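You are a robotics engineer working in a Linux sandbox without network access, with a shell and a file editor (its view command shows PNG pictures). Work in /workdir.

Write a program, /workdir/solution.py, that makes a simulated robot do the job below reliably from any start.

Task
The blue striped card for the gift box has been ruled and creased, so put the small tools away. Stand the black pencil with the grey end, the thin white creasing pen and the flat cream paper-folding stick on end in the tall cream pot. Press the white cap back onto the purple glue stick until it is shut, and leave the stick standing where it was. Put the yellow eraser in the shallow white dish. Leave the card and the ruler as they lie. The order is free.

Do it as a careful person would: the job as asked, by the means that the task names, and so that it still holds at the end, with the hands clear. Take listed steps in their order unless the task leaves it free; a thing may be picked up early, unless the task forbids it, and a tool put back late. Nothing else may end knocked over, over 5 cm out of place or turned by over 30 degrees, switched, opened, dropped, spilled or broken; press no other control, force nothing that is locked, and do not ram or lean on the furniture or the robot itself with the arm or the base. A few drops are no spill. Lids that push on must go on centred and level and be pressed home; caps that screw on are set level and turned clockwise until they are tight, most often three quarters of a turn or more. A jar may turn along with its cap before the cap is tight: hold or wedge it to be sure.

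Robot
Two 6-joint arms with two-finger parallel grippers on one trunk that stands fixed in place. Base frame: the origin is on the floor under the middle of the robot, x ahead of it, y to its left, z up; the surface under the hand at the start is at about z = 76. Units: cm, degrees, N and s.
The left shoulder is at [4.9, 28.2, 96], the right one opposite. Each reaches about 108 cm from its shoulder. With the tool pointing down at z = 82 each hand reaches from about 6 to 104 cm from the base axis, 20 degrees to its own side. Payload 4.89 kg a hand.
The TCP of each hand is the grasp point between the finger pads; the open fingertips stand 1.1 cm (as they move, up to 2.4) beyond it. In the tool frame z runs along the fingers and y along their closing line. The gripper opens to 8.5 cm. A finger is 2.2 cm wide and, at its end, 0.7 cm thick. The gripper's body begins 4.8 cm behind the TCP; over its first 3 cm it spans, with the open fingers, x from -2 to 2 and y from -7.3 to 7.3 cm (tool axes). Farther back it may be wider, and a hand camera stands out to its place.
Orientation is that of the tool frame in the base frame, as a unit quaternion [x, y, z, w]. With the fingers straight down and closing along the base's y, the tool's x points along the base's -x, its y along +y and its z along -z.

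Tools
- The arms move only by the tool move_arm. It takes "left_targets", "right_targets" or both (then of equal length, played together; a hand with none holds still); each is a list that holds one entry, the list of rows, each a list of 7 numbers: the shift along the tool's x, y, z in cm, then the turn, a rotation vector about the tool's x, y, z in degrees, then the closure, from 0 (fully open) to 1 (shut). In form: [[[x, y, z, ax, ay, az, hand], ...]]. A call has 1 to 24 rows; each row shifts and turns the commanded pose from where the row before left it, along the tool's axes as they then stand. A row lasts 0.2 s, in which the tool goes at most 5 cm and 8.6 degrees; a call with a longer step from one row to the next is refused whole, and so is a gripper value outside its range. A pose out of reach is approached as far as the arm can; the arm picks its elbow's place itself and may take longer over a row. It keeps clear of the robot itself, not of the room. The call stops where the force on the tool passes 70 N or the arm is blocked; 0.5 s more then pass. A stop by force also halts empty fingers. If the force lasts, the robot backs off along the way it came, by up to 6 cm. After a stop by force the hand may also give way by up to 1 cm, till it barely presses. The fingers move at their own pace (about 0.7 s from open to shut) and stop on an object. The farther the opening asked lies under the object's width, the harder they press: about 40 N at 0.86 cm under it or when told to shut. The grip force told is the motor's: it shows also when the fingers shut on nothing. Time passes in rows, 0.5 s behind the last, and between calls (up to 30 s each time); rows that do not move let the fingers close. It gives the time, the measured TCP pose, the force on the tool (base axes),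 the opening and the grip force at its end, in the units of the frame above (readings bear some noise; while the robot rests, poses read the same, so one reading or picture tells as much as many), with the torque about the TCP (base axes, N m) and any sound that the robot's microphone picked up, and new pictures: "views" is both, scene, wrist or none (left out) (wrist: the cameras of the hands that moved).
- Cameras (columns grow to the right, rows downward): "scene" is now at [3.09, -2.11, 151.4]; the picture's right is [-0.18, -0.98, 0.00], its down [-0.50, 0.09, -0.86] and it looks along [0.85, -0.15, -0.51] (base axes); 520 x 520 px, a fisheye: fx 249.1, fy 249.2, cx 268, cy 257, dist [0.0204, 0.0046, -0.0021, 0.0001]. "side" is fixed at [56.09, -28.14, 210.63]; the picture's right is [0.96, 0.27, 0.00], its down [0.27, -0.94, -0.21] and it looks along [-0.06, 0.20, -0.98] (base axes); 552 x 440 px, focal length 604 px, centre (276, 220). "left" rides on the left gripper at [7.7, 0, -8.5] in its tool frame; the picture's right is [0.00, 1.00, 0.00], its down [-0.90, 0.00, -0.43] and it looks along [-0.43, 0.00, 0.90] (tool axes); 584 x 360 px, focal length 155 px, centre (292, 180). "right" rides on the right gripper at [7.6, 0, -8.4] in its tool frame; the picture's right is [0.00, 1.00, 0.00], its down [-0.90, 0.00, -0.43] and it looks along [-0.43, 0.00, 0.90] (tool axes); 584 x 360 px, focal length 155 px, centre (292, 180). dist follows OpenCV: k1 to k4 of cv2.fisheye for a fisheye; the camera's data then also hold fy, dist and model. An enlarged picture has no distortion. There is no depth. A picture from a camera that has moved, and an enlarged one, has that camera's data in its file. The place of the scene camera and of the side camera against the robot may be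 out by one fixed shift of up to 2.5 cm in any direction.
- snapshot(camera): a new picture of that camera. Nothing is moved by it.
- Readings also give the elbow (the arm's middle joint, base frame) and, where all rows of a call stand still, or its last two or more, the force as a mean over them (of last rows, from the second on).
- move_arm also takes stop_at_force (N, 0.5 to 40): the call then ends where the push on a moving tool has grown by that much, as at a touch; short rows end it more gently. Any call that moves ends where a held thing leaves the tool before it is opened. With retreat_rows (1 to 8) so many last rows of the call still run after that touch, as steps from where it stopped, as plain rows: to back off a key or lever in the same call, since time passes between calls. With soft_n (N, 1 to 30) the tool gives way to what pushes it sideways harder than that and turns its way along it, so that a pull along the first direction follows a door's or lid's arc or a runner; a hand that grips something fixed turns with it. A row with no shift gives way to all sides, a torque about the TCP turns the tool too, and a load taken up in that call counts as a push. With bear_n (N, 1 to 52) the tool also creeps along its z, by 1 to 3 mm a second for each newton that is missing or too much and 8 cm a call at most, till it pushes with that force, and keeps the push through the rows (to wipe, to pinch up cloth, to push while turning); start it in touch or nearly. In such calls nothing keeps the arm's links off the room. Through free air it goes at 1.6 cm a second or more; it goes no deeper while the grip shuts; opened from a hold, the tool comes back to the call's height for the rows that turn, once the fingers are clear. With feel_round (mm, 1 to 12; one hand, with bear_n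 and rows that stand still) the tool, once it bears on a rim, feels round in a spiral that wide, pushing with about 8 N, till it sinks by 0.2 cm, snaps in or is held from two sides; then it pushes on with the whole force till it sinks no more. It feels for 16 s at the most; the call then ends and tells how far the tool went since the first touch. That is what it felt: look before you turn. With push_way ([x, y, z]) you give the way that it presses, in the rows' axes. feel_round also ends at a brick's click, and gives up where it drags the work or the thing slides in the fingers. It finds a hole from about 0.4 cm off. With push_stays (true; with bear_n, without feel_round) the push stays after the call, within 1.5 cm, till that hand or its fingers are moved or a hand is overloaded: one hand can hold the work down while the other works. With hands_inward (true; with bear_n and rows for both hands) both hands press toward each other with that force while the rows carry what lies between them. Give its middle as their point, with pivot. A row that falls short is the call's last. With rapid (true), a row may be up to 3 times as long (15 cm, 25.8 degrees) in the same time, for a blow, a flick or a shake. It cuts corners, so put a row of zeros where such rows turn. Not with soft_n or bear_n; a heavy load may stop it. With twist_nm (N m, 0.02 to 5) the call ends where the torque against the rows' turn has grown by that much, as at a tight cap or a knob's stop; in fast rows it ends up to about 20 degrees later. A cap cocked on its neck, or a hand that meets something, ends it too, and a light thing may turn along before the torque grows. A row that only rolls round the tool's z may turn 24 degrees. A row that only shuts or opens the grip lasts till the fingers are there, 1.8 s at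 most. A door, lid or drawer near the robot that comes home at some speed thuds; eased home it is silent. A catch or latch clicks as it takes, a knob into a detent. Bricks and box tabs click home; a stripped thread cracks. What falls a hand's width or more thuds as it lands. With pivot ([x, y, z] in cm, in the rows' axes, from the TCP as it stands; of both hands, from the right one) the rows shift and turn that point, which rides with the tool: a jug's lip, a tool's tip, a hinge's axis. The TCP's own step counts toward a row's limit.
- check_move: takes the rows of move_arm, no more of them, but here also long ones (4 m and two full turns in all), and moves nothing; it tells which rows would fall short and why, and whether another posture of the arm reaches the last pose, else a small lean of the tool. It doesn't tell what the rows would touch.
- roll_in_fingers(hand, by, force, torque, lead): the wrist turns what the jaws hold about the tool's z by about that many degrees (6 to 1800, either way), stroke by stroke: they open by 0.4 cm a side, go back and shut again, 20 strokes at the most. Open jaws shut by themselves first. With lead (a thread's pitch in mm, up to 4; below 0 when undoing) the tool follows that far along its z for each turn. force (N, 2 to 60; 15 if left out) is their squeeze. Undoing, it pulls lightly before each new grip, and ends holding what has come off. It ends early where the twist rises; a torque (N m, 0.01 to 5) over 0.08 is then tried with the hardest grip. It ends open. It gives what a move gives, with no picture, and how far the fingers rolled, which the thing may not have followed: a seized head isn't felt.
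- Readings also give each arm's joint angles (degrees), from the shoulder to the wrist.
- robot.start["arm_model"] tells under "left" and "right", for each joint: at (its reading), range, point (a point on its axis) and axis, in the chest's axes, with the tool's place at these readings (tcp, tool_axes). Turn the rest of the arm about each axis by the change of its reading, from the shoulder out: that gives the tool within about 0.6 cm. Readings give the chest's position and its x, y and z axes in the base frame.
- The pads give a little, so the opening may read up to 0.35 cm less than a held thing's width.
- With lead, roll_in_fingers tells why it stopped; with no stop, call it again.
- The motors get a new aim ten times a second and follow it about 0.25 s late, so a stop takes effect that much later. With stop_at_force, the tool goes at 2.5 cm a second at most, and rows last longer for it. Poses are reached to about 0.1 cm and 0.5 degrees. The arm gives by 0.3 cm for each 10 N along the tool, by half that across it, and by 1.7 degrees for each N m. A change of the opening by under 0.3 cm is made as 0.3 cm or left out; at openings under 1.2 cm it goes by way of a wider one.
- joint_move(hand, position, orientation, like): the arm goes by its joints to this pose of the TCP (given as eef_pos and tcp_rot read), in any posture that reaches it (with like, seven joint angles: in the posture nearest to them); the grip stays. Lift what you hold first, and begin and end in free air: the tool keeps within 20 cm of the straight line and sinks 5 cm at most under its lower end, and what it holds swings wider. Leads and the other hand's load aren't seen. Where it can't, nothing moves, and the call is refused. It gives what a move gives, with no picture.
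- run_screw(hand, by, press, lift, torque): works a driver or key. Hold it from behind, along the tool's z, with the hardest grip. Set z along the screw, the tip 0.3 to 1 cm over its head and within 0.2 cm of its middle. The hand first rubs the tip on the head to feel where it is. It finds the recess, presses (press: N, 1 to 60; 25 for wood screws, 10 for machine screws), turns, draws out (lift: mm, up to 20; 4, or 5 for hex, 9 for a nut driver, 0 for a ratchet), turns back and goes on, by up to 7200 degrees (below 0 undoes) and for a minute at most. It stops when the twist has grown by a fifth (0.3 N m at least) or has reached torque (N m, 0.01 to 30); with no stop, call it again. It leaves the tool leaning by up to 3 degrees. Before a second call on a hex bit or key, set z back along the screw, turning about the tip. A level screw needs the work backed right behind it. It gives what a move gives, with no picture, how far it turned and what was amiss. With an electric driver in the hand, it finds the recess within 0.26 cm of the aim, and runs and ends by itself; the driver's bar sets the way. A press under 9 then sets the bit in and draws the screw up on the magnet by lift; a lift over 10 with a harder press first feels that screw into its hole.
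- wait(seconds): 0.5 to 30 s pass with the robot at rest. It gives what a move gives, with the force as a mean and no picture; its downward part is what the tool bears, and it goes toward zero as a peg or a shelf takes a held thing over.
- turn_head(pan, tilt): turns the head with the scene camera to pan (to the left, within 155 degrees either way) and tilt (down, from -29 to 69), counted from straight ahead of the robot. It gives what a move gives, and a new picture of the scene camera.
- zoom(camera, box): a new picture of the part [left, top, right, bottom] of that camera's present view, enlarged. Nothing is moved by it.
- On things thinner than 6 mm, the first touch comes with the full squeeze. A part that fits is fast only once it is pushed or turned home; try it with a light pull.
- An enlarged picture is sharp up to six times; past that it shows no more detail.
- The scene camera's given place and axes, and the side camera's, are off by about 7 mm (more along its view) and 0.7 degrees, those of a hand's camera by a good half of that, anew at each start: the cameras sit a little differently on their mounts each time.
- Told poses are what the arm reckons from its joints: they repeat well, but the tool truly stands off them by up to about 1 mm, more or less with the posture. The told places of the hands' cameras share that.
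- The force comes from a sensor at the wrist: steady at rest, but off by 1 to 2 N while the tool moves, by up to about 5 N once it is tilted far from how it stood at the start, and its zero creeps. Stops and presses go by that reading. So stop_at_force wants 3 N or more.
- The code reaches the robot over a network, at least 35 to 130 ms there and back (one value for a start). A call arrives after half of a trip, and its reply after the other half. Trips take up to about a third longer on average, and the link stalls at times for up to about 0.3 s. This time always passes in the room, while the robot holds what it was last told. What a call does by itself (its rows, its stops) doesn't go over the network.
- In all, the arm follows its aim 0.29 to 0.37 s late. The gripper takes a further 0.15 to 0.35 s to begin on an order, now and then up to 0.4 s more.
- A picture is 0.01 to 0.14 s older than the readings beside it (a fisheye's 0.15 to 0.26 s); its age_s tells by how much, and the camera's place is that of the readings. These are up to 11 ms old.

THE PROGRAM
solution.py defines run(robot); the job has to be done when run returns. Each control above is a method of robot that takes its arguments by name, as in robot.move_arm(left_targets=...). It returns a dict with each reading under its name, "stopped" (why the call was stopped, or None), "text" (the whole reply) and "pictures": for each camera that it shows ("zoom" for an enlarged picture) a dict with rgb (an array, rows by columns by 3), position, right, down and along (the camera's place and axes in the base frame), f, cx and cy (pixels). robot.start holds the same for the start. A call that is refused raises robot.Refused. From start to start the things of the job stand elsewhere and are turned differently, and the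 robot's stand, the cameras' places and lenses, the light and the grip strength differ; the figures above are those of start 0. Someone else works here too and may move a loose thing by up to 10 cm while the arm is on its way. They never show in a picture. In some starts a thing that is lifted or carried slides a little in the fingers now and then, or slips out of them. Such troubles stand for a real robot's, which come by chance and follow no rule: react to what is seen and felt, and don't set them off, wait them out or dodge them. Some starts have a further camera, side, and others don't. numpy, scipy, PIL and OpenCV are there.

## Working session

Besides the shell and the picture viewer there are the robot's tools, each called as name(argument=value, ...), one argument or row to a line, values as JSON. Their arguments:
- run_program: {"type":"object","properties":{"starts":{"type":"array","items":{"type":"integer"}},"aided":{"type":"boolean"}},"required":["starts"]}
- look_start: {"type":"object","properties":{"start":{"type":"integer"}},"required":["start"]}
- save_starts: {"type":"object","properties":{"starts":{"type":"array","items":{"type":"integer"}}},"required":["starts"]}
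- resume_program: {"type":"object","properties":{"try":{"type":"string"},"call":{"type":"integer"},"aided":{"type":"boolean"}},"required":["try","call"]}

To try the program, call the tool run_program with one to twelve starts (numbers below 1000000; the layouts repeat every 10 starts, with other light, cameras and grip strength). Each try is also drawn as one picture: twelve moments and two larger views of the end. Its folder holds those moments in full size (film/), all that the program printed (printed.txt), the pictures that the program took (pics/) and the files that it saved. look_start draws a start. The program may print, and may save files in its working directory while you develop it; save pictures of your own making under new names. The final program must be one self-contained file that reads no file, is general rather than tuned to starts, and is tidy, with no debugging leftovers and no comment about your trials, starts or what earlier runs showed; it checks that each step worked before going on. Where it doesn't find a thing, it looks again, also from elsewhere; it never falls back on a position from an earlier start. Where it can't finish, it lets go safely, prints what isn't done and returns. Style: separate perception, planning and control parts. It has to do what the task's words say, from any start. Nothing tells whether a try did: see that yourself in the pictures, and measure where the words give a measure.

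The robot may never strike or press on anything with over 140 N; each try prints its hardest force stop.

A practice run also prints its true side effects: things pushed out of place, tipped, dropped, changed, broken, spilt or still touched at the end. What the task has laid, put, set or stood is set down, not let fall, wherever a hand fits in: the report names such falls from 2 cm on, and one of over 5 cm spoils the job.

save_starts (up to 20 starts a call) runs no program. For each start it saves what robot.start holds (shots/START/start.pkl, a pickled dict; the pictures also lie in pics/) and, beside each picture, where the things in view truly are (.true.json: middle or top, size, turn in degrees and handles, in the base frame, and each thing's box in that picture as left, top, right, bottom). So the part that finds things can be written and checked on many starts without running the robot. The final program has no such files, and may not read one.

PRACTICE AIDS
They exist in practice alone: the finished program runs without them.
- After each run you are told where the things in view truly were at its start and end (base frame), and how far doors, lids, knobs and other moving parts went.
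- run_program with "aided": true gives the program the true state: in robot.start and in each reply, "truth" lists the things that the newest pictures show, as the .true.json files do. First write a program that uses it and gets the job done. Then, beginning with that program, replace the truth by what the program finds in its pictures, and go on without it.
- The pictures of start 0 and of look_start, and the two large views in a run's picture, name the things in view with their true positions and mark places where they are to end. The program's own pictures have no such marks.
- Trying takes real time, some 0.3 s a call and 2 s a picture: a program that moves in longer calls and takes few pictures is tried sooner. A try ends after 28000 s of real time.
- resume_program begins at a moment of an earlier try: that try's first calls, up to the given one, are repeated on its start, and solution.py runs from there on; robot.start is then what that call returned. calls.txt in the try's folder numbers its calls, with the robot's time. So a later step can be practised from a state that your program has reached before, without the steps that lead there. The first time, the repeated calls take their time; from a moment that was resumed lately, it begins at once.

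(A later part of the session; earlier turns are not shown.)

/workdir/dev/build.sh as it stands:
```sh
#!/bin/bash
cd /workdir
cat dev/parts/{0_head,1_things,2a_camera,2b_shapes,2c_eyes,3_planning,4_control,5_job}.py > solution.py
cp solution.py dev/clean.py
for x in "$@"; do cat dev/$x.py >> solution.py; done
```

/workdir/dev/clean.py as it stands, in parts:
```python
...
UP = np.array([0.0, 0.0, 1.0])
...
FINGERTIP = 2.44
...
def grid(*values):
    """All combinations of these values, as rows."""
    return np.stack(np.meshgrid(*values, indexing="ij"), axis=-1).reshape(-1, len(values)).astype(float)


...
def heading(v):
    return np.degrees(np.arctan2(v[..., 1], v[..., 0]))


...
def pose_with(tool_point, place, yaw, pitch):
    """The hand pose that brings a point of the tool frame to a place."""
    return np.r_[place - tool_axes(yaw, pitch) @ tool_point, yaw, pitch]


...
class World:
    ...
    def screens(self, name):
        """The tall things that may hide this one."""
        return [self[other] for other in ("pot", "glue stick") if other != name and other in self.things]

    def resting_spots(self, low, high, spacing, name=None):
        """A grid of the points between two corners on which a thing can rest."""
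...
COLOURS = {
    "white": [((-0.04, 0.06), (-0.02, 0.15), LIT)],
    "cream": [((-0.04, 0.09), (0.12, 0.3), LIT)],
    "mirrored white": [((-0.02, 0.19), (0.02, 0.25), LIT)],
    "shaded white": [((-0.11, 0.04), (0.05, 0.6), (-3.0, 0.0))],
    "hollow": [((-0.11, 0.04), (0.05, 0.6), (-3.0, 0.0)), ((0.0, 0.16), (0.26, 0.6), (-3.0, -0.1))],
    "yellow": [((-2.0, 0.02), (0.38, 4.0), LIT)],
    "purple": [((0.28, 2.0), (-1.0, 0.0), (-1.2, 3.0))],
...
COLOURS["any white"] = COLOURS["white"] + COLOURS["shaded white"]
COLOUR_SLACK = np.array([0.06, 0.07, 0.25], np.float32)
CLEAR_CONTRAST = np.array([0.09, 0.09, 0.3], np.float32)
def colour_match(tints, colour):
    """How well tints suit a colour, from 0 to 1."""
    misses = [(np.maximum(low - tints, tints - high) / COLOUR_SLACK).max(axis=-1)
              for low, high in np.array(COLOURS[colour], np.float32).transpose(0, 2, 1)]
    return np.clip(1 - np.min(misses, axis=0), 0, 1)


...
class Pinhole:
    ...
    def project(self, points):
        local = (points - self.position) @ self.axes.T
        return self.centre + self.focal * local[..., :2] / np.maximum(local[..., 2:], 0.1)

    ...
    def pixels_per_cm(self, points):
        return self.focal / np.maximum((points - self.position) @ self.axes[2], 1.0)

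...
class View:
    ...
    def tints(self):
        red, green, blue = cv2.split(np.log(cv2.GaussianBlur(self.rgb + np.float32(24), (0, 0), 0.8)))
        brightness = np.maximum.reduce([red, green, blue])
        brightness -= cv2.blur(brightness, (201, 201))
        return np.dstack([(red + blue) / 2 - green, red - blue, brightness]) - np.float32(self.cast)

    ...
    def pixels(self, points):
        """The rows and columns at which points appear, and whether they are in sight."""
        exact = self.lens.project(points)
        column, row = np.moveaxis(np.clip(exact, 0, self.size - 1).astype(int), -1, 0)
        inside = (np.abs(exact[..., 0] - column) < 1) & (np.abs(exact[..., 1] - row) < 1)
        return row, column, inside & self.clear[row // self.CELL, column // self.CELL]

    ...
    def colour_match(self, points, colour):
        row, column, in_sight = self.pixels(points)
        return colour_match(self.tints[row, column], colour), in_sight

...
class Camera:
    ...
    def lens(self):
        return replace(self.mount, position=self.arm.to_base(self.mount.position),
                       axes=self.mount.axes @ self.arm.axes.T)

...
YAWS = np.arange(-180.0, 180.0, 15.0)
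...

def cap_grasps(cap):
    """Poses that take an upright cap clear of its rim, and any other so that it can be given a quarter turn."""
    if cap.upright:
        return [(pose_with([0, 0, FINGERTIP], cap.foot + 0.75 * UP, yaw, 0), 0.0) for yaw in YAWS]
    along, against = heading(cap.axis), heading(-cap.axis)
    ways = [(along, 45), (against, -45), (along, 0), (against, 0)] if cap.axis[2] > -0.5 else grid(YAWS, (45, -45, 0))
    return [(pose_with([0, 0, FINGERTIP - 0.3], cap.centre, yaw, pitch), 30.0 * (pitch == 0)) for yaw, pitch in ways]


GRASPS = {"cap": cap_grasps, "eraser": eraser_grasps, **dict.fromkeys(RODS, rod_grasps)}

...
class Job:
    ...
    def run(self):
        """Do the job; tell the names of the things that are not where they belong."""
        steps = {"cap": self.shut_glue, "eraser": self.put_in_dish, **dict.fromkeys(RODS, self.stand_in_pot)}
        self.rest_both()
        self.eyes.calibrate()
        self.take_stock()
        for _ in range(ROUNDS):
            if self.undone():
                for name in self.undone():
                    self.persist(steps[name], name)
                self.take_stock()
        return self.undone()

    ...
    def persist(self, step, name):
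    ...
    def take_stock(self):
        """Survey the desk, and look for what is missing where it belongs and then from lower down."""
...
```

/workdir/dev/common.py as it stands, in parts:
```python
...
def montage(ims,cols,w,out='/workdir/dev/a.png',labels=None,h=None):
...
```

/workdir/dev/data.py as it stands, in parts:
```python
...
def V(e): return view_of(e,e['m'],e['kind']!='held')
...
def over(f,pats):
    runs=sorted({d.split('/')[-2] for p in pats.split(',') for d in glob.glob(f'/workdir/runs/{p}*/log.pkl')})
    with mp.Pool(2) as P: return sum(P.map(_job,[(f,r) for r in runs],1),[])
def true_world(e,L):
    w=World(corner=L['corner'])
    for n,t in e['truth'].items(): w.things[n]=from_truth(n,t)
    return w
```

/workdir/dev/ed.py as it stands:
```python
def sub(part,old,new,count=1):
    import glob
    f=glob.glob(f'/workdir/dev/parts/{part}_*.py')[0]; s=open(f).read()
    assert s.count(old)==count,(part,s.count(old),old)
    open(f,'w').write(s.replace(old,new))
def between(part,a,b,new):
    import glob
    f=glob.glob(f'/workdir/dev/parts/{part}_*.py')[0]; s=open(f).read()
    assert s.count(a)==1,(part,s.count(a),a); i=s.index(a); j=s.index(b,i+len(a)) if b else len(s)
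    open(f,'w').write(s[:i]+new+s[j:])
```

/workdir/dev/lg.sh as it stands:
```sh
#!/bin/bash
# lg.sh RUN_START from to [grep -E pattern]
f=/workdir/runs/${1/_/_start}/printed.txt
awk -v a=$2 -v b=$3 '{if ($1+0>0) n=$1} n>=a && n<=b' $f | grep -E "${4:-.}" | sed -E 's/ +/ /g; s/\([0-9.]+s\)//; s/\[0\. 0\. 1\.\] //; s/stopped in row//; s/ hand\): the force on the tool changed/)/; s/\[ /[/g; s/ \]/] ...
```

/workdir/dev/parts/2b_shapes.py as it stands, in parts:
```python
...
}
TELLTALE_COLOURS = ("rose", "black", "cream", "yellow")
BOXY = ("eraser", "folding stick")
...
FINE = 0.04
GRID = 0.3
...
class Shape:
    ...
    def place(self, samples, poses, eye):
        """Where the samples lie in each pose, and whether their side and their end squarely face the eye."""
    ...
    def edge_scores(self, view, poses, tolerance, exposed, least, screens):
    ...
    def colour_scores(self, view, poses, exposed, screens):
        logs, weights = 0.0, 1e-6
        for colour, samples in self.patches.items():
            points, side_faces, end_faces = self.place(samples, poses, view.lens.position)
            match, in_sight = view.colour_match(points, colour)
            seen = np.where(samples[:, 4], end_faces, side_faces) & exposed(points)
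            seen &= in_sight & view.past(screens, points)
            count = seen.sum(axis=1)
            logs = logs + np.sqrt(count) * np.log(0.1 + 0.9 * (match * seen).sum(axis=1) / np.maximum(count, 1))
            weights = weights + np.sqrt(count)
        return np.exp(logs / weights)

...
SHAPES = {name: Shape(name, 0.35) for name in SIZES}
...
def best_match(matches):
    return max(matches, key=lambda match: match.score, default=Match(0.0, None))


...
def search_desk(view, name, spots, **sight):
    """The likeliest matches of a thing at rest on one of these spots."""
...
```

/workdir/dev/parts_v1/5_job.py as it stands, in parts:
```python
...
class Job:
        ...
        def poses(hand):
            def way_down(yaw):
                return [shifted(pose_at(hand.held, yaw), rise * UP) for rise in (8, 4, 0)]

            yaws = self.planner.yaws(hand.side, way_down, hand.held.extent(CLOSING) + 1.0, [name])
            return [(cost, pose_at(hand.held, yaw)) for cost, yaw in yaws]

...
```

View /workdir/dev/a.png

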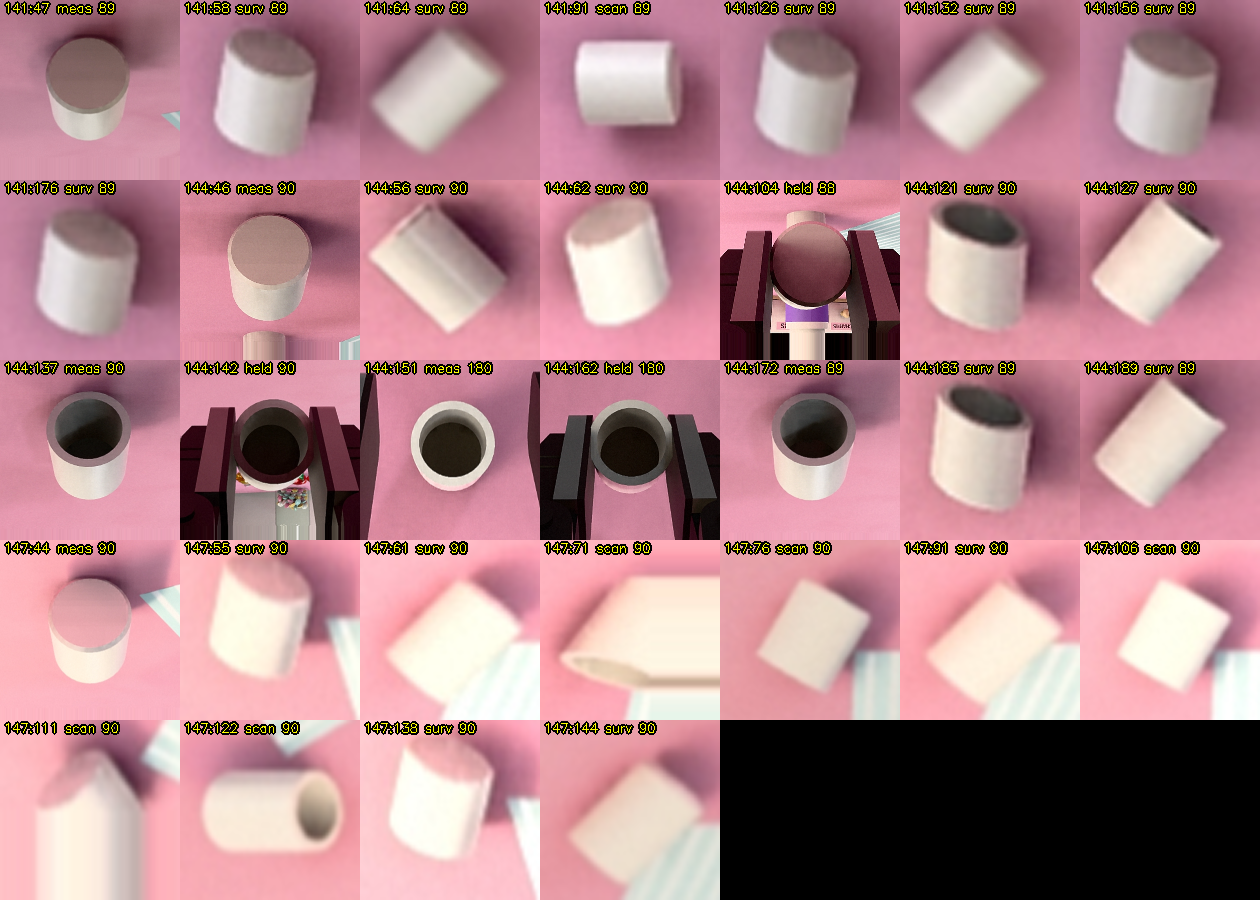

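```bash
cd /workdir/dev && export OMP_NUM_THREADS=1 OPENBLAS_NUM_THREADS=1 && python - <<'EOF'
from ed import *
sub('2a','''    "shaded white": [''','''    "desk-lit white": [((0.07, 0.3), (0.1, 0.42), (-3.0, 3.0))],
    "shaded white": [''')
sub('2b','''TELLTALE_COLOURS =''','''LYING_CAP_COLOURS = {"white": "desk-lit white", "any white": "desk-lit white", "mirrored white": "white"}
TELLTALE_COLOURS =''')
sub('2b','''        logs, weights = 0.0, 1e-6
        for colour, samples in self.patches.items():
            points, side_faces, end_faces = self.place(samples, poses, view.lens.position)
            match, in_sight = view.colour_match(points, colour)
''','''        logs, weights = 0.0, 1e-6
        recoloured = LYING_CAP_COLOURS if self.name == "cap" and np.all(np.abs(poses.axis[:1, 2]) < 0.7) else {}
        for colour, samples in self.patches.items():
            points, side_faces, end_faces = self.place(samples, poses, view.lens.position)
            match, in_sight = view.colour_match(points, recoloured.get(colour, colour))
''')
sub('5','''                    self.persist(steps[name], name)
                self.take_stock()''','''                    self.persist(steps[name], name)
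                self.eyes.illusions.clear()
                self.take_stock()''')
EOF
cat > t_cap.py <<'EOF'
from data import *
def f(run,L):
    seen=set()
    for e in L['log']:
        T=e['truth'].get('cap')
        if not T or T['tilt']<30 or e['kind'] not in('measure','track','scan','survey') or e['kind'] in('measure','track') and e['tag'][1]!='cap': continue
        key=(e['kind'],*(e['tool'][0]/3).round(),*np.round(T['centre']))
        if key in seen: continue
        seen.add(key); v=V(e); c=np.array(T['centre'])
        if not v.pixels(c[None]+grid((-1.5,1.5),(-1.5,1.5),[0]))[2].all(): continue
        w=true_world(e,L); r={'survey':200,'scan':30,'track':12,'measure':2.5}[e['kind']]
        M=sorted(search_desk(v,'cap',w.resting_spots(c-r,c+r,GRID,'cap'),least=0.8,screens=w.screens('cap')),key=lambda m:-m.score)
        ok=[m for m in M if np.linalg.norm(m.thing.centre-c)<1.5]; F=best_match(m for m in M if np.linalg.norm(m.thing.centre-c)>1.5); m=best_match(ok)
        alt=best_match(x for x in ok if x.thing.axis@m.thing.axis<.8)
        P=v.lens.project(c); r=int(2.6*v.lens.pixels_per_cm(c))
        im=cv2.resize(cv2.getRectSubPix(v.rgb,(2*r,2*r),tuple(P)),(180,180),interpolation=cv2.INTER_CUBIC); txt=''
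        if m.thing:
            t=m.thing; S=SHAPES['cap']; q=lambda p:tuple(int(u) for u in (v.lens.project(p)-P)*90/r+90)
            pts,a,b=S.place(S.edges,t[None],v.lens.position)
            for p in pts[a|b]: cv2.circle(im,q(p),1,(0,255,0),-1)
            cv2.arrowedLine(im,q(t.centre),q(t.centre+2*t.axis),(0,0,255),1)
            for col,sm in S.patches.items():
                pts,a,b=S.place(sm,t[None],v.lens.position); s=np.where(sm[:,4],b,a)
                if s.any(): txt+=f" {col[:4]}{np.median(v.tints[v.pixels(pts[s])[:2]],0)}"
            txt+=f" edge {S.edge_scores(v,t[None],FINE,lambda p:True,.8,())[0]:.2f}"
        yield im,f"{e['id'][5:]} {e['kind'][:2]} {m.score:.2f}/{alt.score:.2f}",f" F {F.score:.2f}"+txt
A=over(f,sys.argv[1])
for a in A: print(a[1]+a[2])
montage([a[0] for a in A[:35]],7,180,labels=[a[1] for a in A[:35]],h=180)
EOF
python t_cap.py 017
```

```text
41:47 me 0.67/0.32 F 0.06 mirr[0.01 0.04 0.11] any [ 0.09  0.21 -0.12] edge 0.78
41:48 tr 0.55/0.37 F 0.27 mirr[0.01 0.07 0.36] any [ 0.1   0.21 -0.16] edge 0.64
41:58 su 0.69/0.43 F 0.32 mirr[0.02 0.07 0.02] any [ 0.11  0.21 -0.4 ] edge 0.79
41:64 su 0.62/0.57 F 0.38 mirr[0.01 0.05 0.13] any [ 0.09  0.17 -0.13] edge 0.72
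41:91 sc 0.64/0.60 F 0.15 mirr[0.01 0.05 0.11] any [ 0.14  0.22 -0.19] edge 0.73
41:96 tr 0.76/0.72 F 0.13 mirr[ 0.01  0.09 -0.01] edge 0.86
44:46 me 0.69/0.35 F 0.12 mirr[0.01 0.05 0.06] any [ 0.09  0.18 -0.01] edge 0.78
44:56 su 0.58/0.34 F 0.33 mirr[ 0.02  0.05 -0.09] any [0.12 0.16 0.01] edge 0.69
44:62 su 0.65/0.47 F 0.52 mirr[-0.01  0.04  0.06] any [ 0.07  0.18 -0.15] edge 0.75
44:94 tr 0.68/0.48 F 0.14 mirr[0.01 0.06 0.08] any [ 0.09  0.18 -0.15] edge 0.77
44:98 tr 0.60/0.39 F 0.29 mirr[0.02 0.07 0.29] any [ 0.09  0.17 -0.03] edge 0.71
44:121 su 0.52/0.30 F 0.39 shad[ 0.02  0.02 -1.01] whit[ 0.14  0.1  -0.44] mirr[ 0.01  0.05 -0.05] edge 0.76
44:127 su 0.66/0.58 F 0.39 mirr[0.01 0.1  0.07] any [ 0.09  0.15 -0.55] edge 0.77
44:132 tr 0.58/0.45 F 0.10 shad[ 0.01  0.04 -1.06] whit[ 0.12  0.13 -0.3 ] mirr[0.01 0.07 0.07] edge 0.77
44:136 tr 0.52/0.35 F 0.34 shad[ 0.01  0.08 -1.  ] whit[ 0.12  0.11 -0.15] mirr[0.   0.05 0.33] edge 0.65
44:137 me 0.71/0.21 F 0.10 shad[-0.01  0.17 -1.15] whit[0.11 0.13 0.08] mirr[0.01 0.06 0.25] edge 0.86
44:151 me 0.83/0.58 F 0.03 shad[-0.04  0.35 -1.06] whit[-0.    0.05  0.39] mirr[0.08 0.12 0.38] edge 0.94
44:156 tr 0.76/0.70 F 0.09 shad[-0.06  0.34 -1.02] whit[0.02 0.06 0.47] mirr[0.1  0.15 0.59] edge 0.87
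44:172 me 0.68/0.34 F 0.08 shad[ 0.    0.24 -1.13] whit[0.12 0.14 0.07] mirr[0.01 0.07 0.23] edge 0.80
44:173 tr 0.52/0.33 F 0.27 shad[-0.    0.08 -1.08] whit[ 0.12  0.13 -0.18] mirr[0.03 0.06 0.33] edge 0.63
44:183 su 0.54/0.34 F 0.32 shad[ 0.03  0.03 -0.98] whit[ 0.13  0.1  -0.29] mirr[ 0.    0.05 -0.  ] edge 0.76
44:189 su 0.71/0.61 F 0.41 mirr[0.01 0.1  0.07] any [ 0.18  0.16 -0.5 ] edge 0.81
44:193 tr 0.67/0.56 F 0.11 mirr[0.01 0.06 0.09] any [0.06 0.14 0.01] edge 0.79
47:44 me 0.72/0.25 F 0.00 mirr[0.   0.05 0.02] any [0.17 0.19 0.02] edge 0.81
47:45 tr 0.60/0.35 F 0.09 mirr[0.02 0.05 0.25] any [ 0.17  0.16 -0.04] edge 0.69
47:55 su 0.64/0.43 F 0.28 mirr[-0.    0.06  0.01] any [ 0.18  0.23 -0.11] edge 0.72
47:61 su 0.63/0.34 F 0.50 mirr[-0.01 -0.01  0.01] any [ 0.15  0.12 -0.09] edge 0.72
47:76 sc 0.78/0.78 F 0.24 mirr[0.01 0.06 0.03] edge 0.89
47:122 sc 0.67/0.48 F 0.35 shad[ 0.01  0.15 -0.29] whit[ 0.08  0.16 -0.01] mirr[0.01 0.05 0.03] edge 0.81
```

View /workdir/dev/a.png

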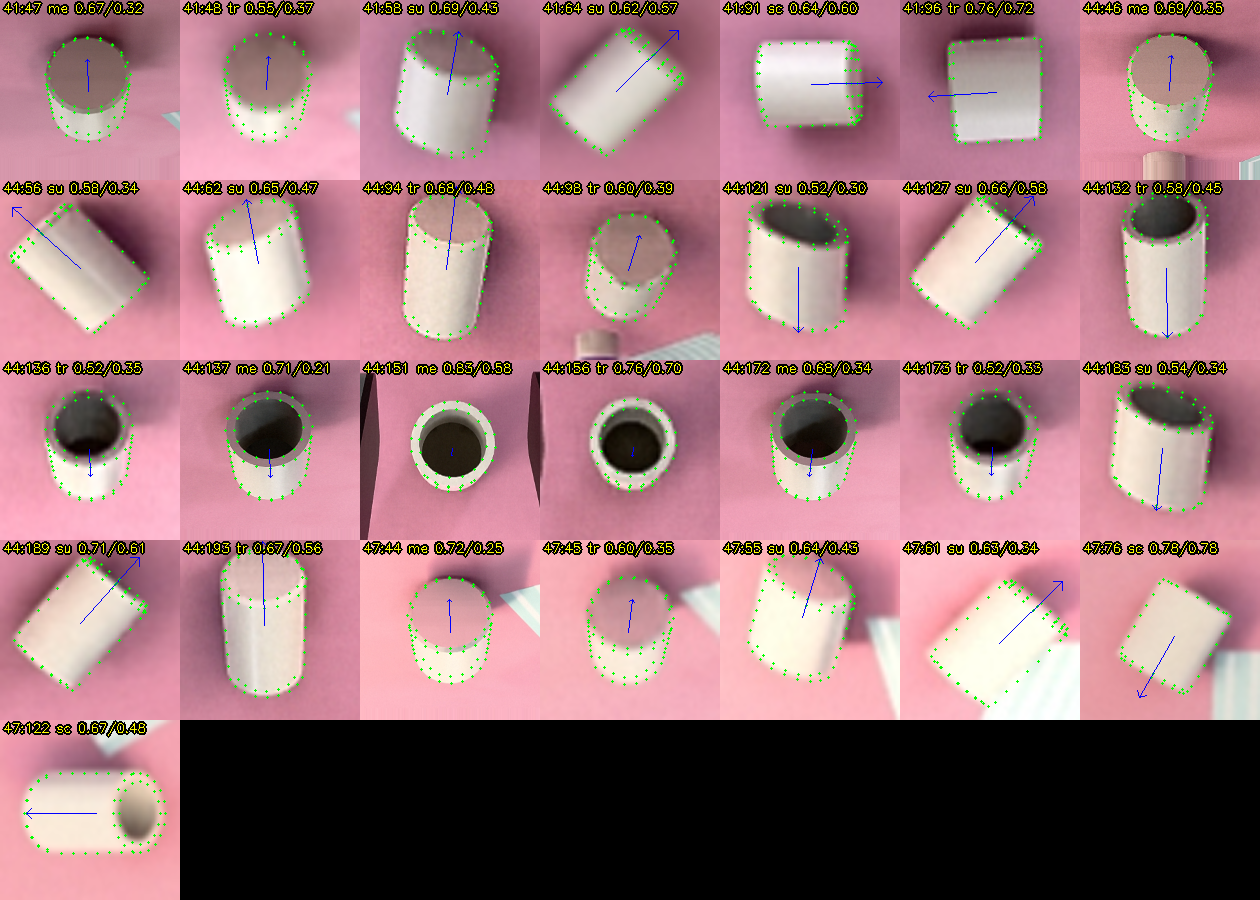

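```bash
cd /workdir/dev && export OMP_NUM_THREADS=1 OPENBLAS_NUM_THREADS=1 && python - <<'EOF'
from ed import *
sub('2a','''"shaded white": [((-0.11, 0.04), (0.05, 0.6), (-3.0, 0.0))],''','''"shaded white": [((-0.11, 0.04), (0.02, 0.6), (-3.0, 0.0))],''')
sub('2a','''    "hollow": [((-0.11, 0.04), (0.05, 0.6), (-3.0, 0.0)), ((0.0, 0.16), (0.26, 0.6), (-3.0, -0.1))],
''','''    "shaded cream": [((0.0, 0.16), (0.26, 0.6), (-3.0, -0.1))],
''')
sub('2a','''COLOUR_SLACK =''','''COLOURS["hollow"] = COLOURS["shaded white"] + COLOURS["shaded cream"]
COLOUR_SLACK =''')
between('3','def cap_grasps','GRASPS = ','''def cap_grasps(cap):
    """Poses that take an upright cap clear of its rim, and any other so that it can be given a quarter turn."""
    if cap.upright:
        return [(pose_with([0, 0, FINGERTIP], cap.foot + 0.75 * UP, yaw, 0), 0.0) for yaw in YAWS]
    along, against, costs = heading(cap.axis), heading(-cap.axis), {-45: 0.0, 45: 2.0, 0: 30.0}
    ways = [(along, 45), (against, -45), (along, 0), (against, 0)] if cap.axis[2] > -0.5 else grid(YAWS, [*costs])
    return [(pose_with([0, 0, FINGERTIP - 0.3], cap.centre, yaw, pitch), costs[pitch]) for yaw, pitch in ways]


''')
EOF
./build.sh spy fault; time python e_desk.py 015,016 survey,track,measure cap
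```

```text
survey cap 24 T [0.   0.5  0.74] F [0.4  0.49 0.57] flip 0 lo 16_130:22 0.00 16_137:22 0.00 hi 15_125:201 0.60/0.00 16_137:185 0.57/0.00
track cap 24 T [0.5  0.56 0.73] F [0.11 0.24 0.37] flip 0 lo 16_130:31 0.47 16_130:27 0.54 hi 15_125:26 0.46/0.71 16_136:27 0.26/0.75
measure cap 12 T [0.66 0.79 0.82] F [0. 0. 0.] flip 0 lo 16_130:32 0.62 16_137:29 0.79 hi 15_121:34 0.00/0.80 15_122:32 0.00/0.83
real	1m37.281s
user	2m58.910s
sys	0m2.434s
```

run_program(
  starts=[141,147,148],
  aided=true,
)

```text
start 141: the program ran to its end; ended at 1768 s after 1224 calls; force stops 0; side effects: glue stick/cap tipped; picture: runs/018_start141/film.png
truly, at the start (base frame, cm): graphite pencil middle [89.7, 9.3, 76.4], turned -60.0 degrees; brush pot middle [50.3, -13.2, 80.5], turned -79.0 degrees; creasing pen middle [75.2, -10.0, 76.5], turned 127.0 degrees; paper burnisher middle [77.6, -24.4, 76.3], turned 95.0 degrees; glue stick middle [43.4, -2.5, 79.7], turned -59.0 degrees; eraser middle [71.6, -28.5, 76.5], turned -144.0 degrees; bead dish middle [55.9, -41.8, 77.9], turned -54.0 degrees; glue stick cap middle [48.0, 0.0, 77.2], turned -90.0 degrees; gift tag middle [66.5, -45.5, 76.0], its own corners [[62.4, -42.0, 76.0], [61.7, -47.9, 76.0], [70.6, -49.0, 76.0], [71.3, -43.1, 76.0]], 100% lying open; gift tag middle [67.0, -36.0, 76.0], its own corners [[62.2, -33.4, 76.0], [62.8, -39.4, 76.0], [71.7, -38.6, 76.0], [71.2, -32.6, 76.0]], 100% lying open; ink pad lid middle [67.4, -58.0, 77.7], turned to -0.0 degrees (shut 0.0, open 150.0); ink pad middle [67.5, -58.0, 76.7], turned -90.0 degrees
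truly, at the end (base frame, cm): graphite pencil middle [89.7, 9.3, 76.4], turned -60.0 degrees; brush pot middle [50.3, -13.2, 80.5], turned -79.0 degrees; creasing pen middle [75.2, -10.0, 76.5], turned 127.0 degrees; paper burnisher middle [77.6, -24.4, 76.3], turned 95.0 degrees; glue stick middle [43.7, -2.3, 79.7], turned -54.0 degrees; eraser middle [71.6, -28.5, 76.5], turned -144.0 degrees; bead dish middle [55.9, -41.8, 77.9], turned -54.0 degrees
truly, parts that move: ink pad lid turns from 0 (shut) to 150 (open) degrees: -0 at the start, -0 to -0 on the way, -0 at the end

start 147: the program ran to its end; ended at 523 s after 303 calls; force stops 0; side effects: none; picture: runs/018_start147/film.png
truly, at the start (base frame, cm): graphite pencil middle [81.7, 7.0, 76.4], turned -158.0 degrees; brush pot middle [40.9, -2.7, 80.5], turned -136.0 degrees; creasing pen middle [54.9, -6.6, 76.5], turned -69.0 degrees; paper burnisher middle [57.1, -22.7, 76.3], turned -160.0 degrees; glue stick middle [41.2, 34.7, 79.7], turned 105.0 degrees; eraser middle [77.1, -21.3, 76.5], turned 97.0 degrees; bead dish middle [42.4, -26.1, 77.9], turned 172.0 degrees; bonbon charm middle [65.4, 34.0, 76.3], turned -117.0 degrees; striped card middle [72.5, 15.4, 76.0], its own corners [[57.5, 26.4, 76.0], [57.3, 5.0, 76.0], [87.0, 4.6, 76.0], [87.2, 26.1, 76.0]], 100% lying open; gift tag middle [62.0, -31.0, 76.0], its own corners [[57.2, -28.4, 76.0], [57.8, -34.4, 76.0], [66.7, -33.6, 76.0], [66.2, -27.6, 76.0]], 100% lying open; red paper middle [66.0, 55.0, 76.0], its own corners [[58.0, 61.9, 76.0], [59.1, 47.0, 76.0], [74.0, 48.0, 76.0], [73.0, 63.0, 76.0]], 100% lying open; gift tag middle [61.5, -40.5, 76.0], its own corners [[57.4, -37.0, 76.0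], [56.7, -42.9, 76.0], [65.6, -44.0, 76.0], [66.3, -38.1, 76.0]], 100% lying open; glue stick cap middle [43.0, 5.0, 77.2], turned -90.0 degrees; navy pencil middle [87.8, 40.6, 76.3], turned -151.0 degrees; coloured pencil middle [88.9, 40.3, 76.3], turned -151.0 degrees; coloured pencil middle [89.6, 39.8, 76.3], turned -151.0 degrees
truly, at the end (base frame, cm): graphite pencil middle [81.7, 7.0, 76.4], turned -158.0 degrees; brush pot middle [40.9, -2.7, 80.5], turned -136.0 degrees; creasing pen middle [54.9, -6.6, 76.5], turned -69.0 degrees; paper burnisher middle [57.1, -22.7, 76.3], turned -160.0 degrees; glue stick middle [41.3, 34.7, 79.7], turned 107.0 degrees; eraser middle [77.1, -21.3, 76.5], turned 97.0 degrees; bead dish middle [42.4, -26.1, 77.9], turned 172.0 degrees
truly, parts that move: ink pad lid turns from 0 (shut) to 150 (open) degrees: -0 at the start, -0 to -0 on the way, -0 at the end

start 148: the program ran to its end; ended at 309 s after 180 calls; force stops 0; side effects: none; picture: runs/018_start148/film.png
truly, at the start (base frame, cm): graphite pencil middle [66.0, 22.8, 76.4], turned 170.0 degrees; brush pot middle [47.9, -6.8, 80.5], turned 55.0 degrees; creasing pen middle [64.3, -5.4, 76.5], turned -101.0 degrees; paper burnisher middle [74.2, -17.7, 76.3], turned 85.0 degrees; glue stick middle [42.7, 29.3, 79.7], turned 169.0 degrees; eraser middle [71.0, 6.3, 76.5], turned -15.0 degrees; bead dish middle [42.0, -32.8, 77.9], turned 151.0 degrees; gift tag middle [67.0, -26.0, 76.0], its own corners [[62.3, -23.4, 76.0], [62.8, -29.4, 76.0], [71.7, -28.6, 76.0], [71.2, -22.6, 76.0]], 100% lying open; gift tag middle [66.5, -35.5, 76.0], its own corners [[62.4, -32.0, 76.0], [61.7, -37.9, 76.0], [70.6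, -39.0, 76.0], [71.3, -33.1, 76.0]], 100% lying open; star stamp middle [79.0, -38.0, 79.0], turned -98.0 degrees; wooden star middle [82.4, -28.0, 76.2], turned -90.0 degrees; ink pad lid middle [67.4, -48.0, 77.7], turned to -0.0 degrees (shut 0.0, open 150.0); ink pad middle [67.5, -48.0, 76.7], turned -90.0 degrees; glue stick cap middle [48.0, 10.0, 77.2], turned -90.0 degrees; wrapped sweet middle [93.5, -19.5, 76.6], turned -105.0 degrees; wrapped sweet middle [94.5, -25.5, 76.6], turned -15.0 degrees
truly, at the end (base frame, cm): graphite pencil middle [66.0, 22.8, 76.4], turned 170.0 degrees; brush pot middle [47.9, -6.8, 80.5], turned 55.0 degrees; creasing pen middle [64.3, -5.4, 76.5], turned -101.0 degrees; paper burnisher middle [74.2, -17.7, 76.3], turned 85.0 degrees; glue stick middle [42.8, 29.4, 79.7], turned 169.0 degrees; eraser middle [71.0, 6.3, 76.5], turned -15.0 degrees; bead dish middle [42.0, -32.8, 77.9], turned 151.0 degrees; glue stick cap middle [42.8, 29.4, 83.1], turned -40.0 degrees
truly, parts that move: ink pad lid turns from 0 (shut) to 150 (open) degrees: -0 at the start, -0 to -0 on the way, -0 at the end
```

```bash
cd /workdir/dev && ./lg.sh 018_141 20 420 "stop:|best_grasp|HEARD|Setback|INJECT|TRUE|KNOWN|SKIP|swing|JOINT|press_cap|hook|fit_on_stick|CRASH|Giving|measure .*cap|fit_in_hand" | cut -c1-125; for s in 147 148; do echo == $s; ./lg.sh 018_$s 20 400 "HEARD|Setback|INJECT|TRUE|swing|JOINT|press_cap|hook|bring_out|CRASH|Giving"; done
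```

```text
 22 12.3 best_grasp -> right [49.4 0.49 78.76 30. 45.] gap 4.1 
 31 46.6 measure right cap -> 0.02 
 36 56.5 fit_in_hand -> 0.92 <cap [47.75 0. 80.1] [-0. 0.02 1.] err [-0.15 0. -0.1]> 
 44 70.5 stop:  10 (right hand): the force on the tool change [55.47 0.79 78.55] [1.6 -5.8 -1.]
 47 74.0 measure right cap -> 0.43 
 62 82.9 TRUE cap ([56.8, -0.1, 77.1], 89, -121.0) False
 62 82.9 KNOWN <cap [56.96 -0.26 77.13] [-0.88 0.47 0.] err(stale) [0.16 -0.16 0.03]>
 62 82.9 best_grasp -> right [58.3 -0.97 78.64 152.06 -45.] gap 4.1 
 71 118.5 measure right cap -> 0.08 
 76 128.3 fit_in_hand -> 0.69 <cap [56.52 -0.11 80.28] [-0.87 0.49 0.02] err [-0.28 0.09 -0.02]> 
 83 142.7 stop:  11 (right hand): the force on the tool change [54.25 0.66 78.72] [-3. 0.7 3.1]
 86 146.2 measure right cap -> 0.12 
 101 154.9 TRUE cap ([53.1, -0.1, 77.3], 179, 151.0) False
 101 154.9 KNOWN <cap [53.31 -0.16 77.25] err(stale) [0.21 -0.06 -0.05]>
 101 154.9 best_grasp -> left [53.31 -0.16 79.19 -30. 0.] gap 4.1 
 111 188.5 measure left cap -> 0.04 
 116 198.0 fit_in_hand -> 0.71 <cap [53.15 -0.2 80.32] [0.01 -0.01 1.] err [0.05 -0.1 0.02]> 
 124 202.7 fit_in_hand -> 0.71 <cap [44.35 -3.15 86.2] [0.01 -0. 1.] err [0.05 -0.05 0.1]> 
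 127 208.7 stop:  10 (left) [43.88 -2.68 86.55] [-0.5 0.4 1.7]
 133 220.8 stop:  3 (left) [43.21 -2.4 86.63] [-0.2 0.9 2.3]
 134 222.2 stop:  4 (left) [43.22 -2.45 86.6] [-0.2 0.1 2.4]
 135 222.2 fit_in_hand -> 0.70 <cap [43.18 -2.48 84.81] [0.02 -0.01 1.] err [-0.02 -0.08 0.11]> 
 135 222.2 hook_cap left -> -0.09 
 141 225.5 fit_in_hand -> 0.72 <cap [44.47 -3.16 86.04] [-0.01 0.01 1.] err [0.07 -0.16 0.14]> 
 144 231.1 stop:  8 (left) [43.66 -2.61 86.55] [-0.4 0.7 1.3]
 148 238.9 stop:  5 (left) [43.95 -2.76 86.61] [-0.3 0.5 1.1]
 149 240.4 stop:  4 (left) [43.86 -2.73 86.56] [0.3 0.6 3.3]
 150 240.4 fit_in_hand -> 0.71 <cap [43.55 -2.63 84.82] [0.18 -0.1 0.98] err [0.05 -0.13 0.12]> 
 150 240.4 hook_cap left -> 0.00 
 157 245.2 fit_in_hand -> 0.70 <cap [44.28 -3.08 86.06] err [-0.02 -0.08 0.06]> 
 160 251.1 stop:  9 (left) [43.6 -2.62 86.54] [-0.1 0.8 0.9]
 166 263.3 stop:  4 (left) [43.03 -2.33 86.57] [0.1 0.7 2.]
 167 264.7 stop:  4 (left) [43. -2.35 86.56] [0.7 0.8 1.9]
 168 264.7 fit_in_hand -> 0.73 <cap [42.98 -2.39 84.75] [0.01 0.01 1.] err [-0.02 -0.09 0.15]> 
 168 264.7 hook_cap left -> -0.03 
 175 268.9 fit_in_hand -> 0.73 <cap [44.28 -3.15 86.16] [-0. 0.01 1.] err [-0.02 -0.15 0.06]> 
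 178 275.0 stop:  10 (left) [43.47 -2.63 86.56] [0.1 0.9 1.1]
 184 287.3 stop:  4 (left) [42.97 -2.23 86.57] [0.2 0. 1.3]
 185 288.8 stop:  4 (left) [43.02 -2.28 86.55] [-0.1 0.1 1.3]
 186 288.8 fit_in_hand -> 0.72 <cap [43.03 -2.33 84.77] [-0. 0.01 1.] err [0.03 -0.13 0.17]> 
 186 288.8 hook_cap left -> -0.05 
 193 293.0 fit_in_hand -> 0.72 <cap [44.14 -3. 86.08] err [0.04 -0.1 0.08]> 
 196 298.9 stop:  9 (left) [43.47 -2.52 86.54] [0.4 0.5 0.8]
 201 309.8 stop:  8 (left) [42.87 -2.23 86.63] [0.6 0.3 3.7]
 202 311.0 stop:  3 (left) [42.96 -2.19 86.59] [-0.1 0.3 1.4]
 203 311.0 fit_in_hand -> 0.68 <cap [42.97 -2.26 84.75] [-0. 0. 1.] err [0.07 -0.16 0.05]> 
 203 311.0 hook_cap left -> -0.03 
 209 314.4 fit_in_hand -> 0.71 <cap [44.03 -2.92 86.09] [0.01 0. 1.] err [0.03 -0.12 0.09]> 
 212 320.4 stop:  9 (left) [43.26 -2.45 86.54] [-0.1 0.3 1.7]
 216 328.9 stop:  8 (left) [43.31 -2.45 86.63] [-0.2 0.6 2.7]
 217 330.5 stop:  3 (left) [43.32 -2.49 86.62] [-0.2 0.7 1.5]
 218 330.5 fit_in_hand -> 0.71 <cap [43.07 -2.4 84.82] [0.15 -0.08 0.99] err [0.07 -0.1 0.12]> 
 218 330.5 hook_cap left -> -0.15 
Setback with the cap: the cap does not go onto the glue stick.
 224 342.9 stop:  9 (left) [53.35 -0.13 79.17] [-0.4 0.9 0.4]
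 241 354.0 best_grasp -> right [53.46 -0.2 79.19 30. 0.] gap 4.1 
 251 386.7 measure right cap -> 0.03 
 256 396.1 fit_in_hand -> 0.73 <cap [53.31 -0.05 80.18] [0.01 0.02 1.] err [0.01 0.05 -0.12]> 
 263 400.2 fit_in_hand -> 0.70 <cap [43.75 -1.56 86.18] [-0. 0.01 1.] err [0.05 0.04 -0.12]> 
 266 406.1 stop:  12 (right hand): the force on the tool change [42.99 -2.05 86.65] [0.7 0.6 1.6]
 271 415.8 stop:  3 (right) [42.85 -2.06 86.76] [0.5 0.9 3.9]
 272 417.7 stop:  6 (right) [42.74 -2.16 86.66] [0.4 0.4 3.5]
 273 417.7 fit_in_hand -> 0.65 <cap [42.82 -2.08 84.56] [0.02 0.02 1.] err [0.02 0.12 -0.04]> 
 273 417.7 hook_cap right -> -0.04 
 278 421.2 fit_in_hand -> 0.70 <cap [43.82 -1.53 86.] [-0. 0.01 1.] err [0.02 0.07 -0.1]> 
 281 426.8 stop:  11 (right hand): the force on the tool change [42.89 -2.11 86.67] [0.4 0.8 1.5]
 287 438.8 stop:  3 (right) [42.27 -2.48 86.73] [1.5 1.5 2.7]
 288 440.1 stop:  3 (right) [42.24 -2.51 86.73] [0.9 1.3 1.6]
 289 440.1 fit_in_hand -> 0.66 <cap [42.4 -2.39 84.6] [-0.01 0. 1.] err [0.1 0.11 -0.1]> 
 289 440.1 hook_cap right -> -0.08 
 295 444.4 fit_in_hand -> 0.70 <cap [43.56 -1.65 86.14] [-0.01 0. 1.] err [0.06 0.05 -0.06]> 
 298 450.1 stop:  12 (right hand): the force on the tool change [42.68 -2.17 86.67] [0.5 0.2 1.5]
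 303 460.4 stop:  6 (right) [42.56 -2.34 86.7] [0.8 1.3 3.5]
 304 462.0 stop:  5 (right) [42.36 -2.38 86.65] [1. 1.3 2.8]
 305 462.0 fit_in_hand -> 0.64 <cap [42.48 -2.31 84.54] [0.01 0.02 1.] err [-0.02 0.09 -0.06]> 
 305 462.0 hook_cap right -> 0.01 
 311 466.3 fit_in_hand -> 0.68 <cap [43.47 -1.68 86.05] [-0. 0.02 1.] err [0.07 0.02 -0.15]> 
 314 471.9 stop:  12 (right hand): the force on the tool change [42.66 -2.23 86.69] [0.4 0.9 1.2]
 320 484.1 stop:  4 (right) [42.08 -2.58 86.69] [1.3 1. 2.3]
 321 485.5 stop:  4 (right) [42.07 -2.56 86.68] [0.6 0.8 1.7]
 322 485.5 fit_in_hand -> 0.62 <cap [42.15 -2.48 84.35] [0.08 0.07 0.99] err [0.05 0.02 -0.35]> 
 322 485.5 hook_cap right -> 0.20 
 327 489.3 fit_in_hand -> 0.69 <cap [43.37 -1.78 86.24] [-0.09 -0.03 1.] err [0.07 0.12 -0.16]> 
 330 495.0 stop:  12 (right hand): the force on the tool change [42.39 -2.38 86.7] [0.7 0.9 0.8]
 336 507.1 stop:  3 (right) [41.93 -2.61 86.68] [1.6 1.6 2.9]
 337 508.5 stop:  4 (right) [41.97 -2.6 86.67] [1.1 1.2 1.1]
 338 508.5 fit_in_hand -> 0.67 <cap [42.16 -2.48 84.55] err [0.06 0.12 -0.15]> 
 338 508.5 hook_cap right -> -0.02 
 343 511.8 fit_in_hand -> 0.67 <cap [43.1 -1.86 86.11] [-0. 0.02 1.] err [0.1 0.14 -0.09]> 
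 346 517.7 stop:  13 (right hand): the force on the tool change [42.17 -2.51 86.66] [1. 1. 0.9]
 350 526.5 stop:  8 (right) [42.31 -2.44 86.77] [0. 1.7 2.9]
 351 527.6 stop:  2 (right) [42.26 -2.36 86.77] [-0.1 1. 2.3]
 352 527.6 fit_in_hand -> 0.67 <cap [42.11 -2.43 84.57] [0.16 0.13 0.98] err [0.11 0.07 -0.23]> 
 352 527.6 hook_cap right -> 0.00 
Setback with the cap: the cap does not go onto the glue stick.
 358 540.0 stop:  8 (right) [53.39 -0.2 79.32] [0.7 0.7 0.7]
 375 550.8 best_grasp -> left [53.62 -0.35 79.19 -75. 0.] gap 4.1 
 387 578.6 measure left cap -> 0.07 
 392 588.1 fit_in_hand -> 0.72 <cap [53.59 -0.39 80.34] [0. -0. 1.] err [0.09 -0.19 0.04]> 
 402 593.8 fit_in_hand -> 0.73 <cap [42.38 -3.89 86.15] [0.01 -0.01 1.] err [0.08 -0.19 0.05]> 
 405 599.5 stop:  10 (left) [42.13 -3.04 86.57] [-1.3 0.4 1.4]
 411 611.7 stop:  4 (left) [42.06 -2.43 86.6] [-1. -0.2 1.7]
 412 613.1 stop:  4 (left) [42.07 -2.46 86.59] [-1.2 -0.2 1.3]
 413 613.1 fit_in_hand -> 0.68 <cap [42.15 -2.5 84.71] err [0.15 -0.1 0.11]> 
 413 613.1 hook_cap left -> -0.07 
 420 617.1 fit_in_hand -> 0.73 <cap [42.4 -3.9 86.07] [0.01 -0.01 1.] err [0.1 -0.2 0.07]> 
== 147
 22 11.3 bring_out cap
 59 83.2 TRUE cap ([57.0, 3.9, 77.1], 90, -120.0) False
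 59 83.2 bring_out cap
 97 159.4 TRUE cap ([57.0, 4.1, 77.3], 179, 162.0) False
 97 159.4 bring_out cap
 119 219.0 bring_out cap
Setback with the cap: the cap cannot be made out from close by.
 160 295.4 bring_out cap
Setback with the cap: the right arm stopped:  5 (right hand): the held thing left the tool; the commanded pose is now the measured one.
 219 371.6 TRUE cap ([64.5, -2.8, 77.1], 89, 34.0) False
 219 371.6 bring_out cap
 282 493.1 hook_cap right -> 0.95 
 287 498.3 press_cap ['right']
 295 509.9 HEARD ['heard: snap']
 298 514.4 TRUE cap ([41.3, 34.7, 83.1], 0, -171.0) True
Giving up: the right arm stopped: it fell short.
 301 519.6 JOINT MOVE
== 148
 22 12.6 bring_out cap
 64 83.0 TRUE cap ([57.3, 0.2, 77.1], 89, -179.0) False
 64 83.0 bring_out cap
INJECT failed flip there is no way to grasp the cap
 92 142.1 TRUE cap ([57.3, 0.2, 77.1], 89, -179.0) False
 92 142.1 bring_out cap
 145 249.8 hook_cap left -> 1.07 
 150 255.5 press_cap ['left']
 158 267.6 HEARD ['heard: snap']
 161 271.7 TRUE cap ([42.8, 29.4, 83.1], 0, -40.0) True
 161 271.7 TRUE cap ([42.8, 29.4, 83.1], 0, -40.0) True
 164 277.8 JOINT MOVE
 164 277.8 after swing [41.97 30.02 127.99 0.2 -22.15] [-3.1, -28.1, 0.0, 98.4, 92.4, 88.7, -2.7]
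 178 281.1 TRUE cap ([42.8, 29.4, 83.1], 0, -40.0) True
```

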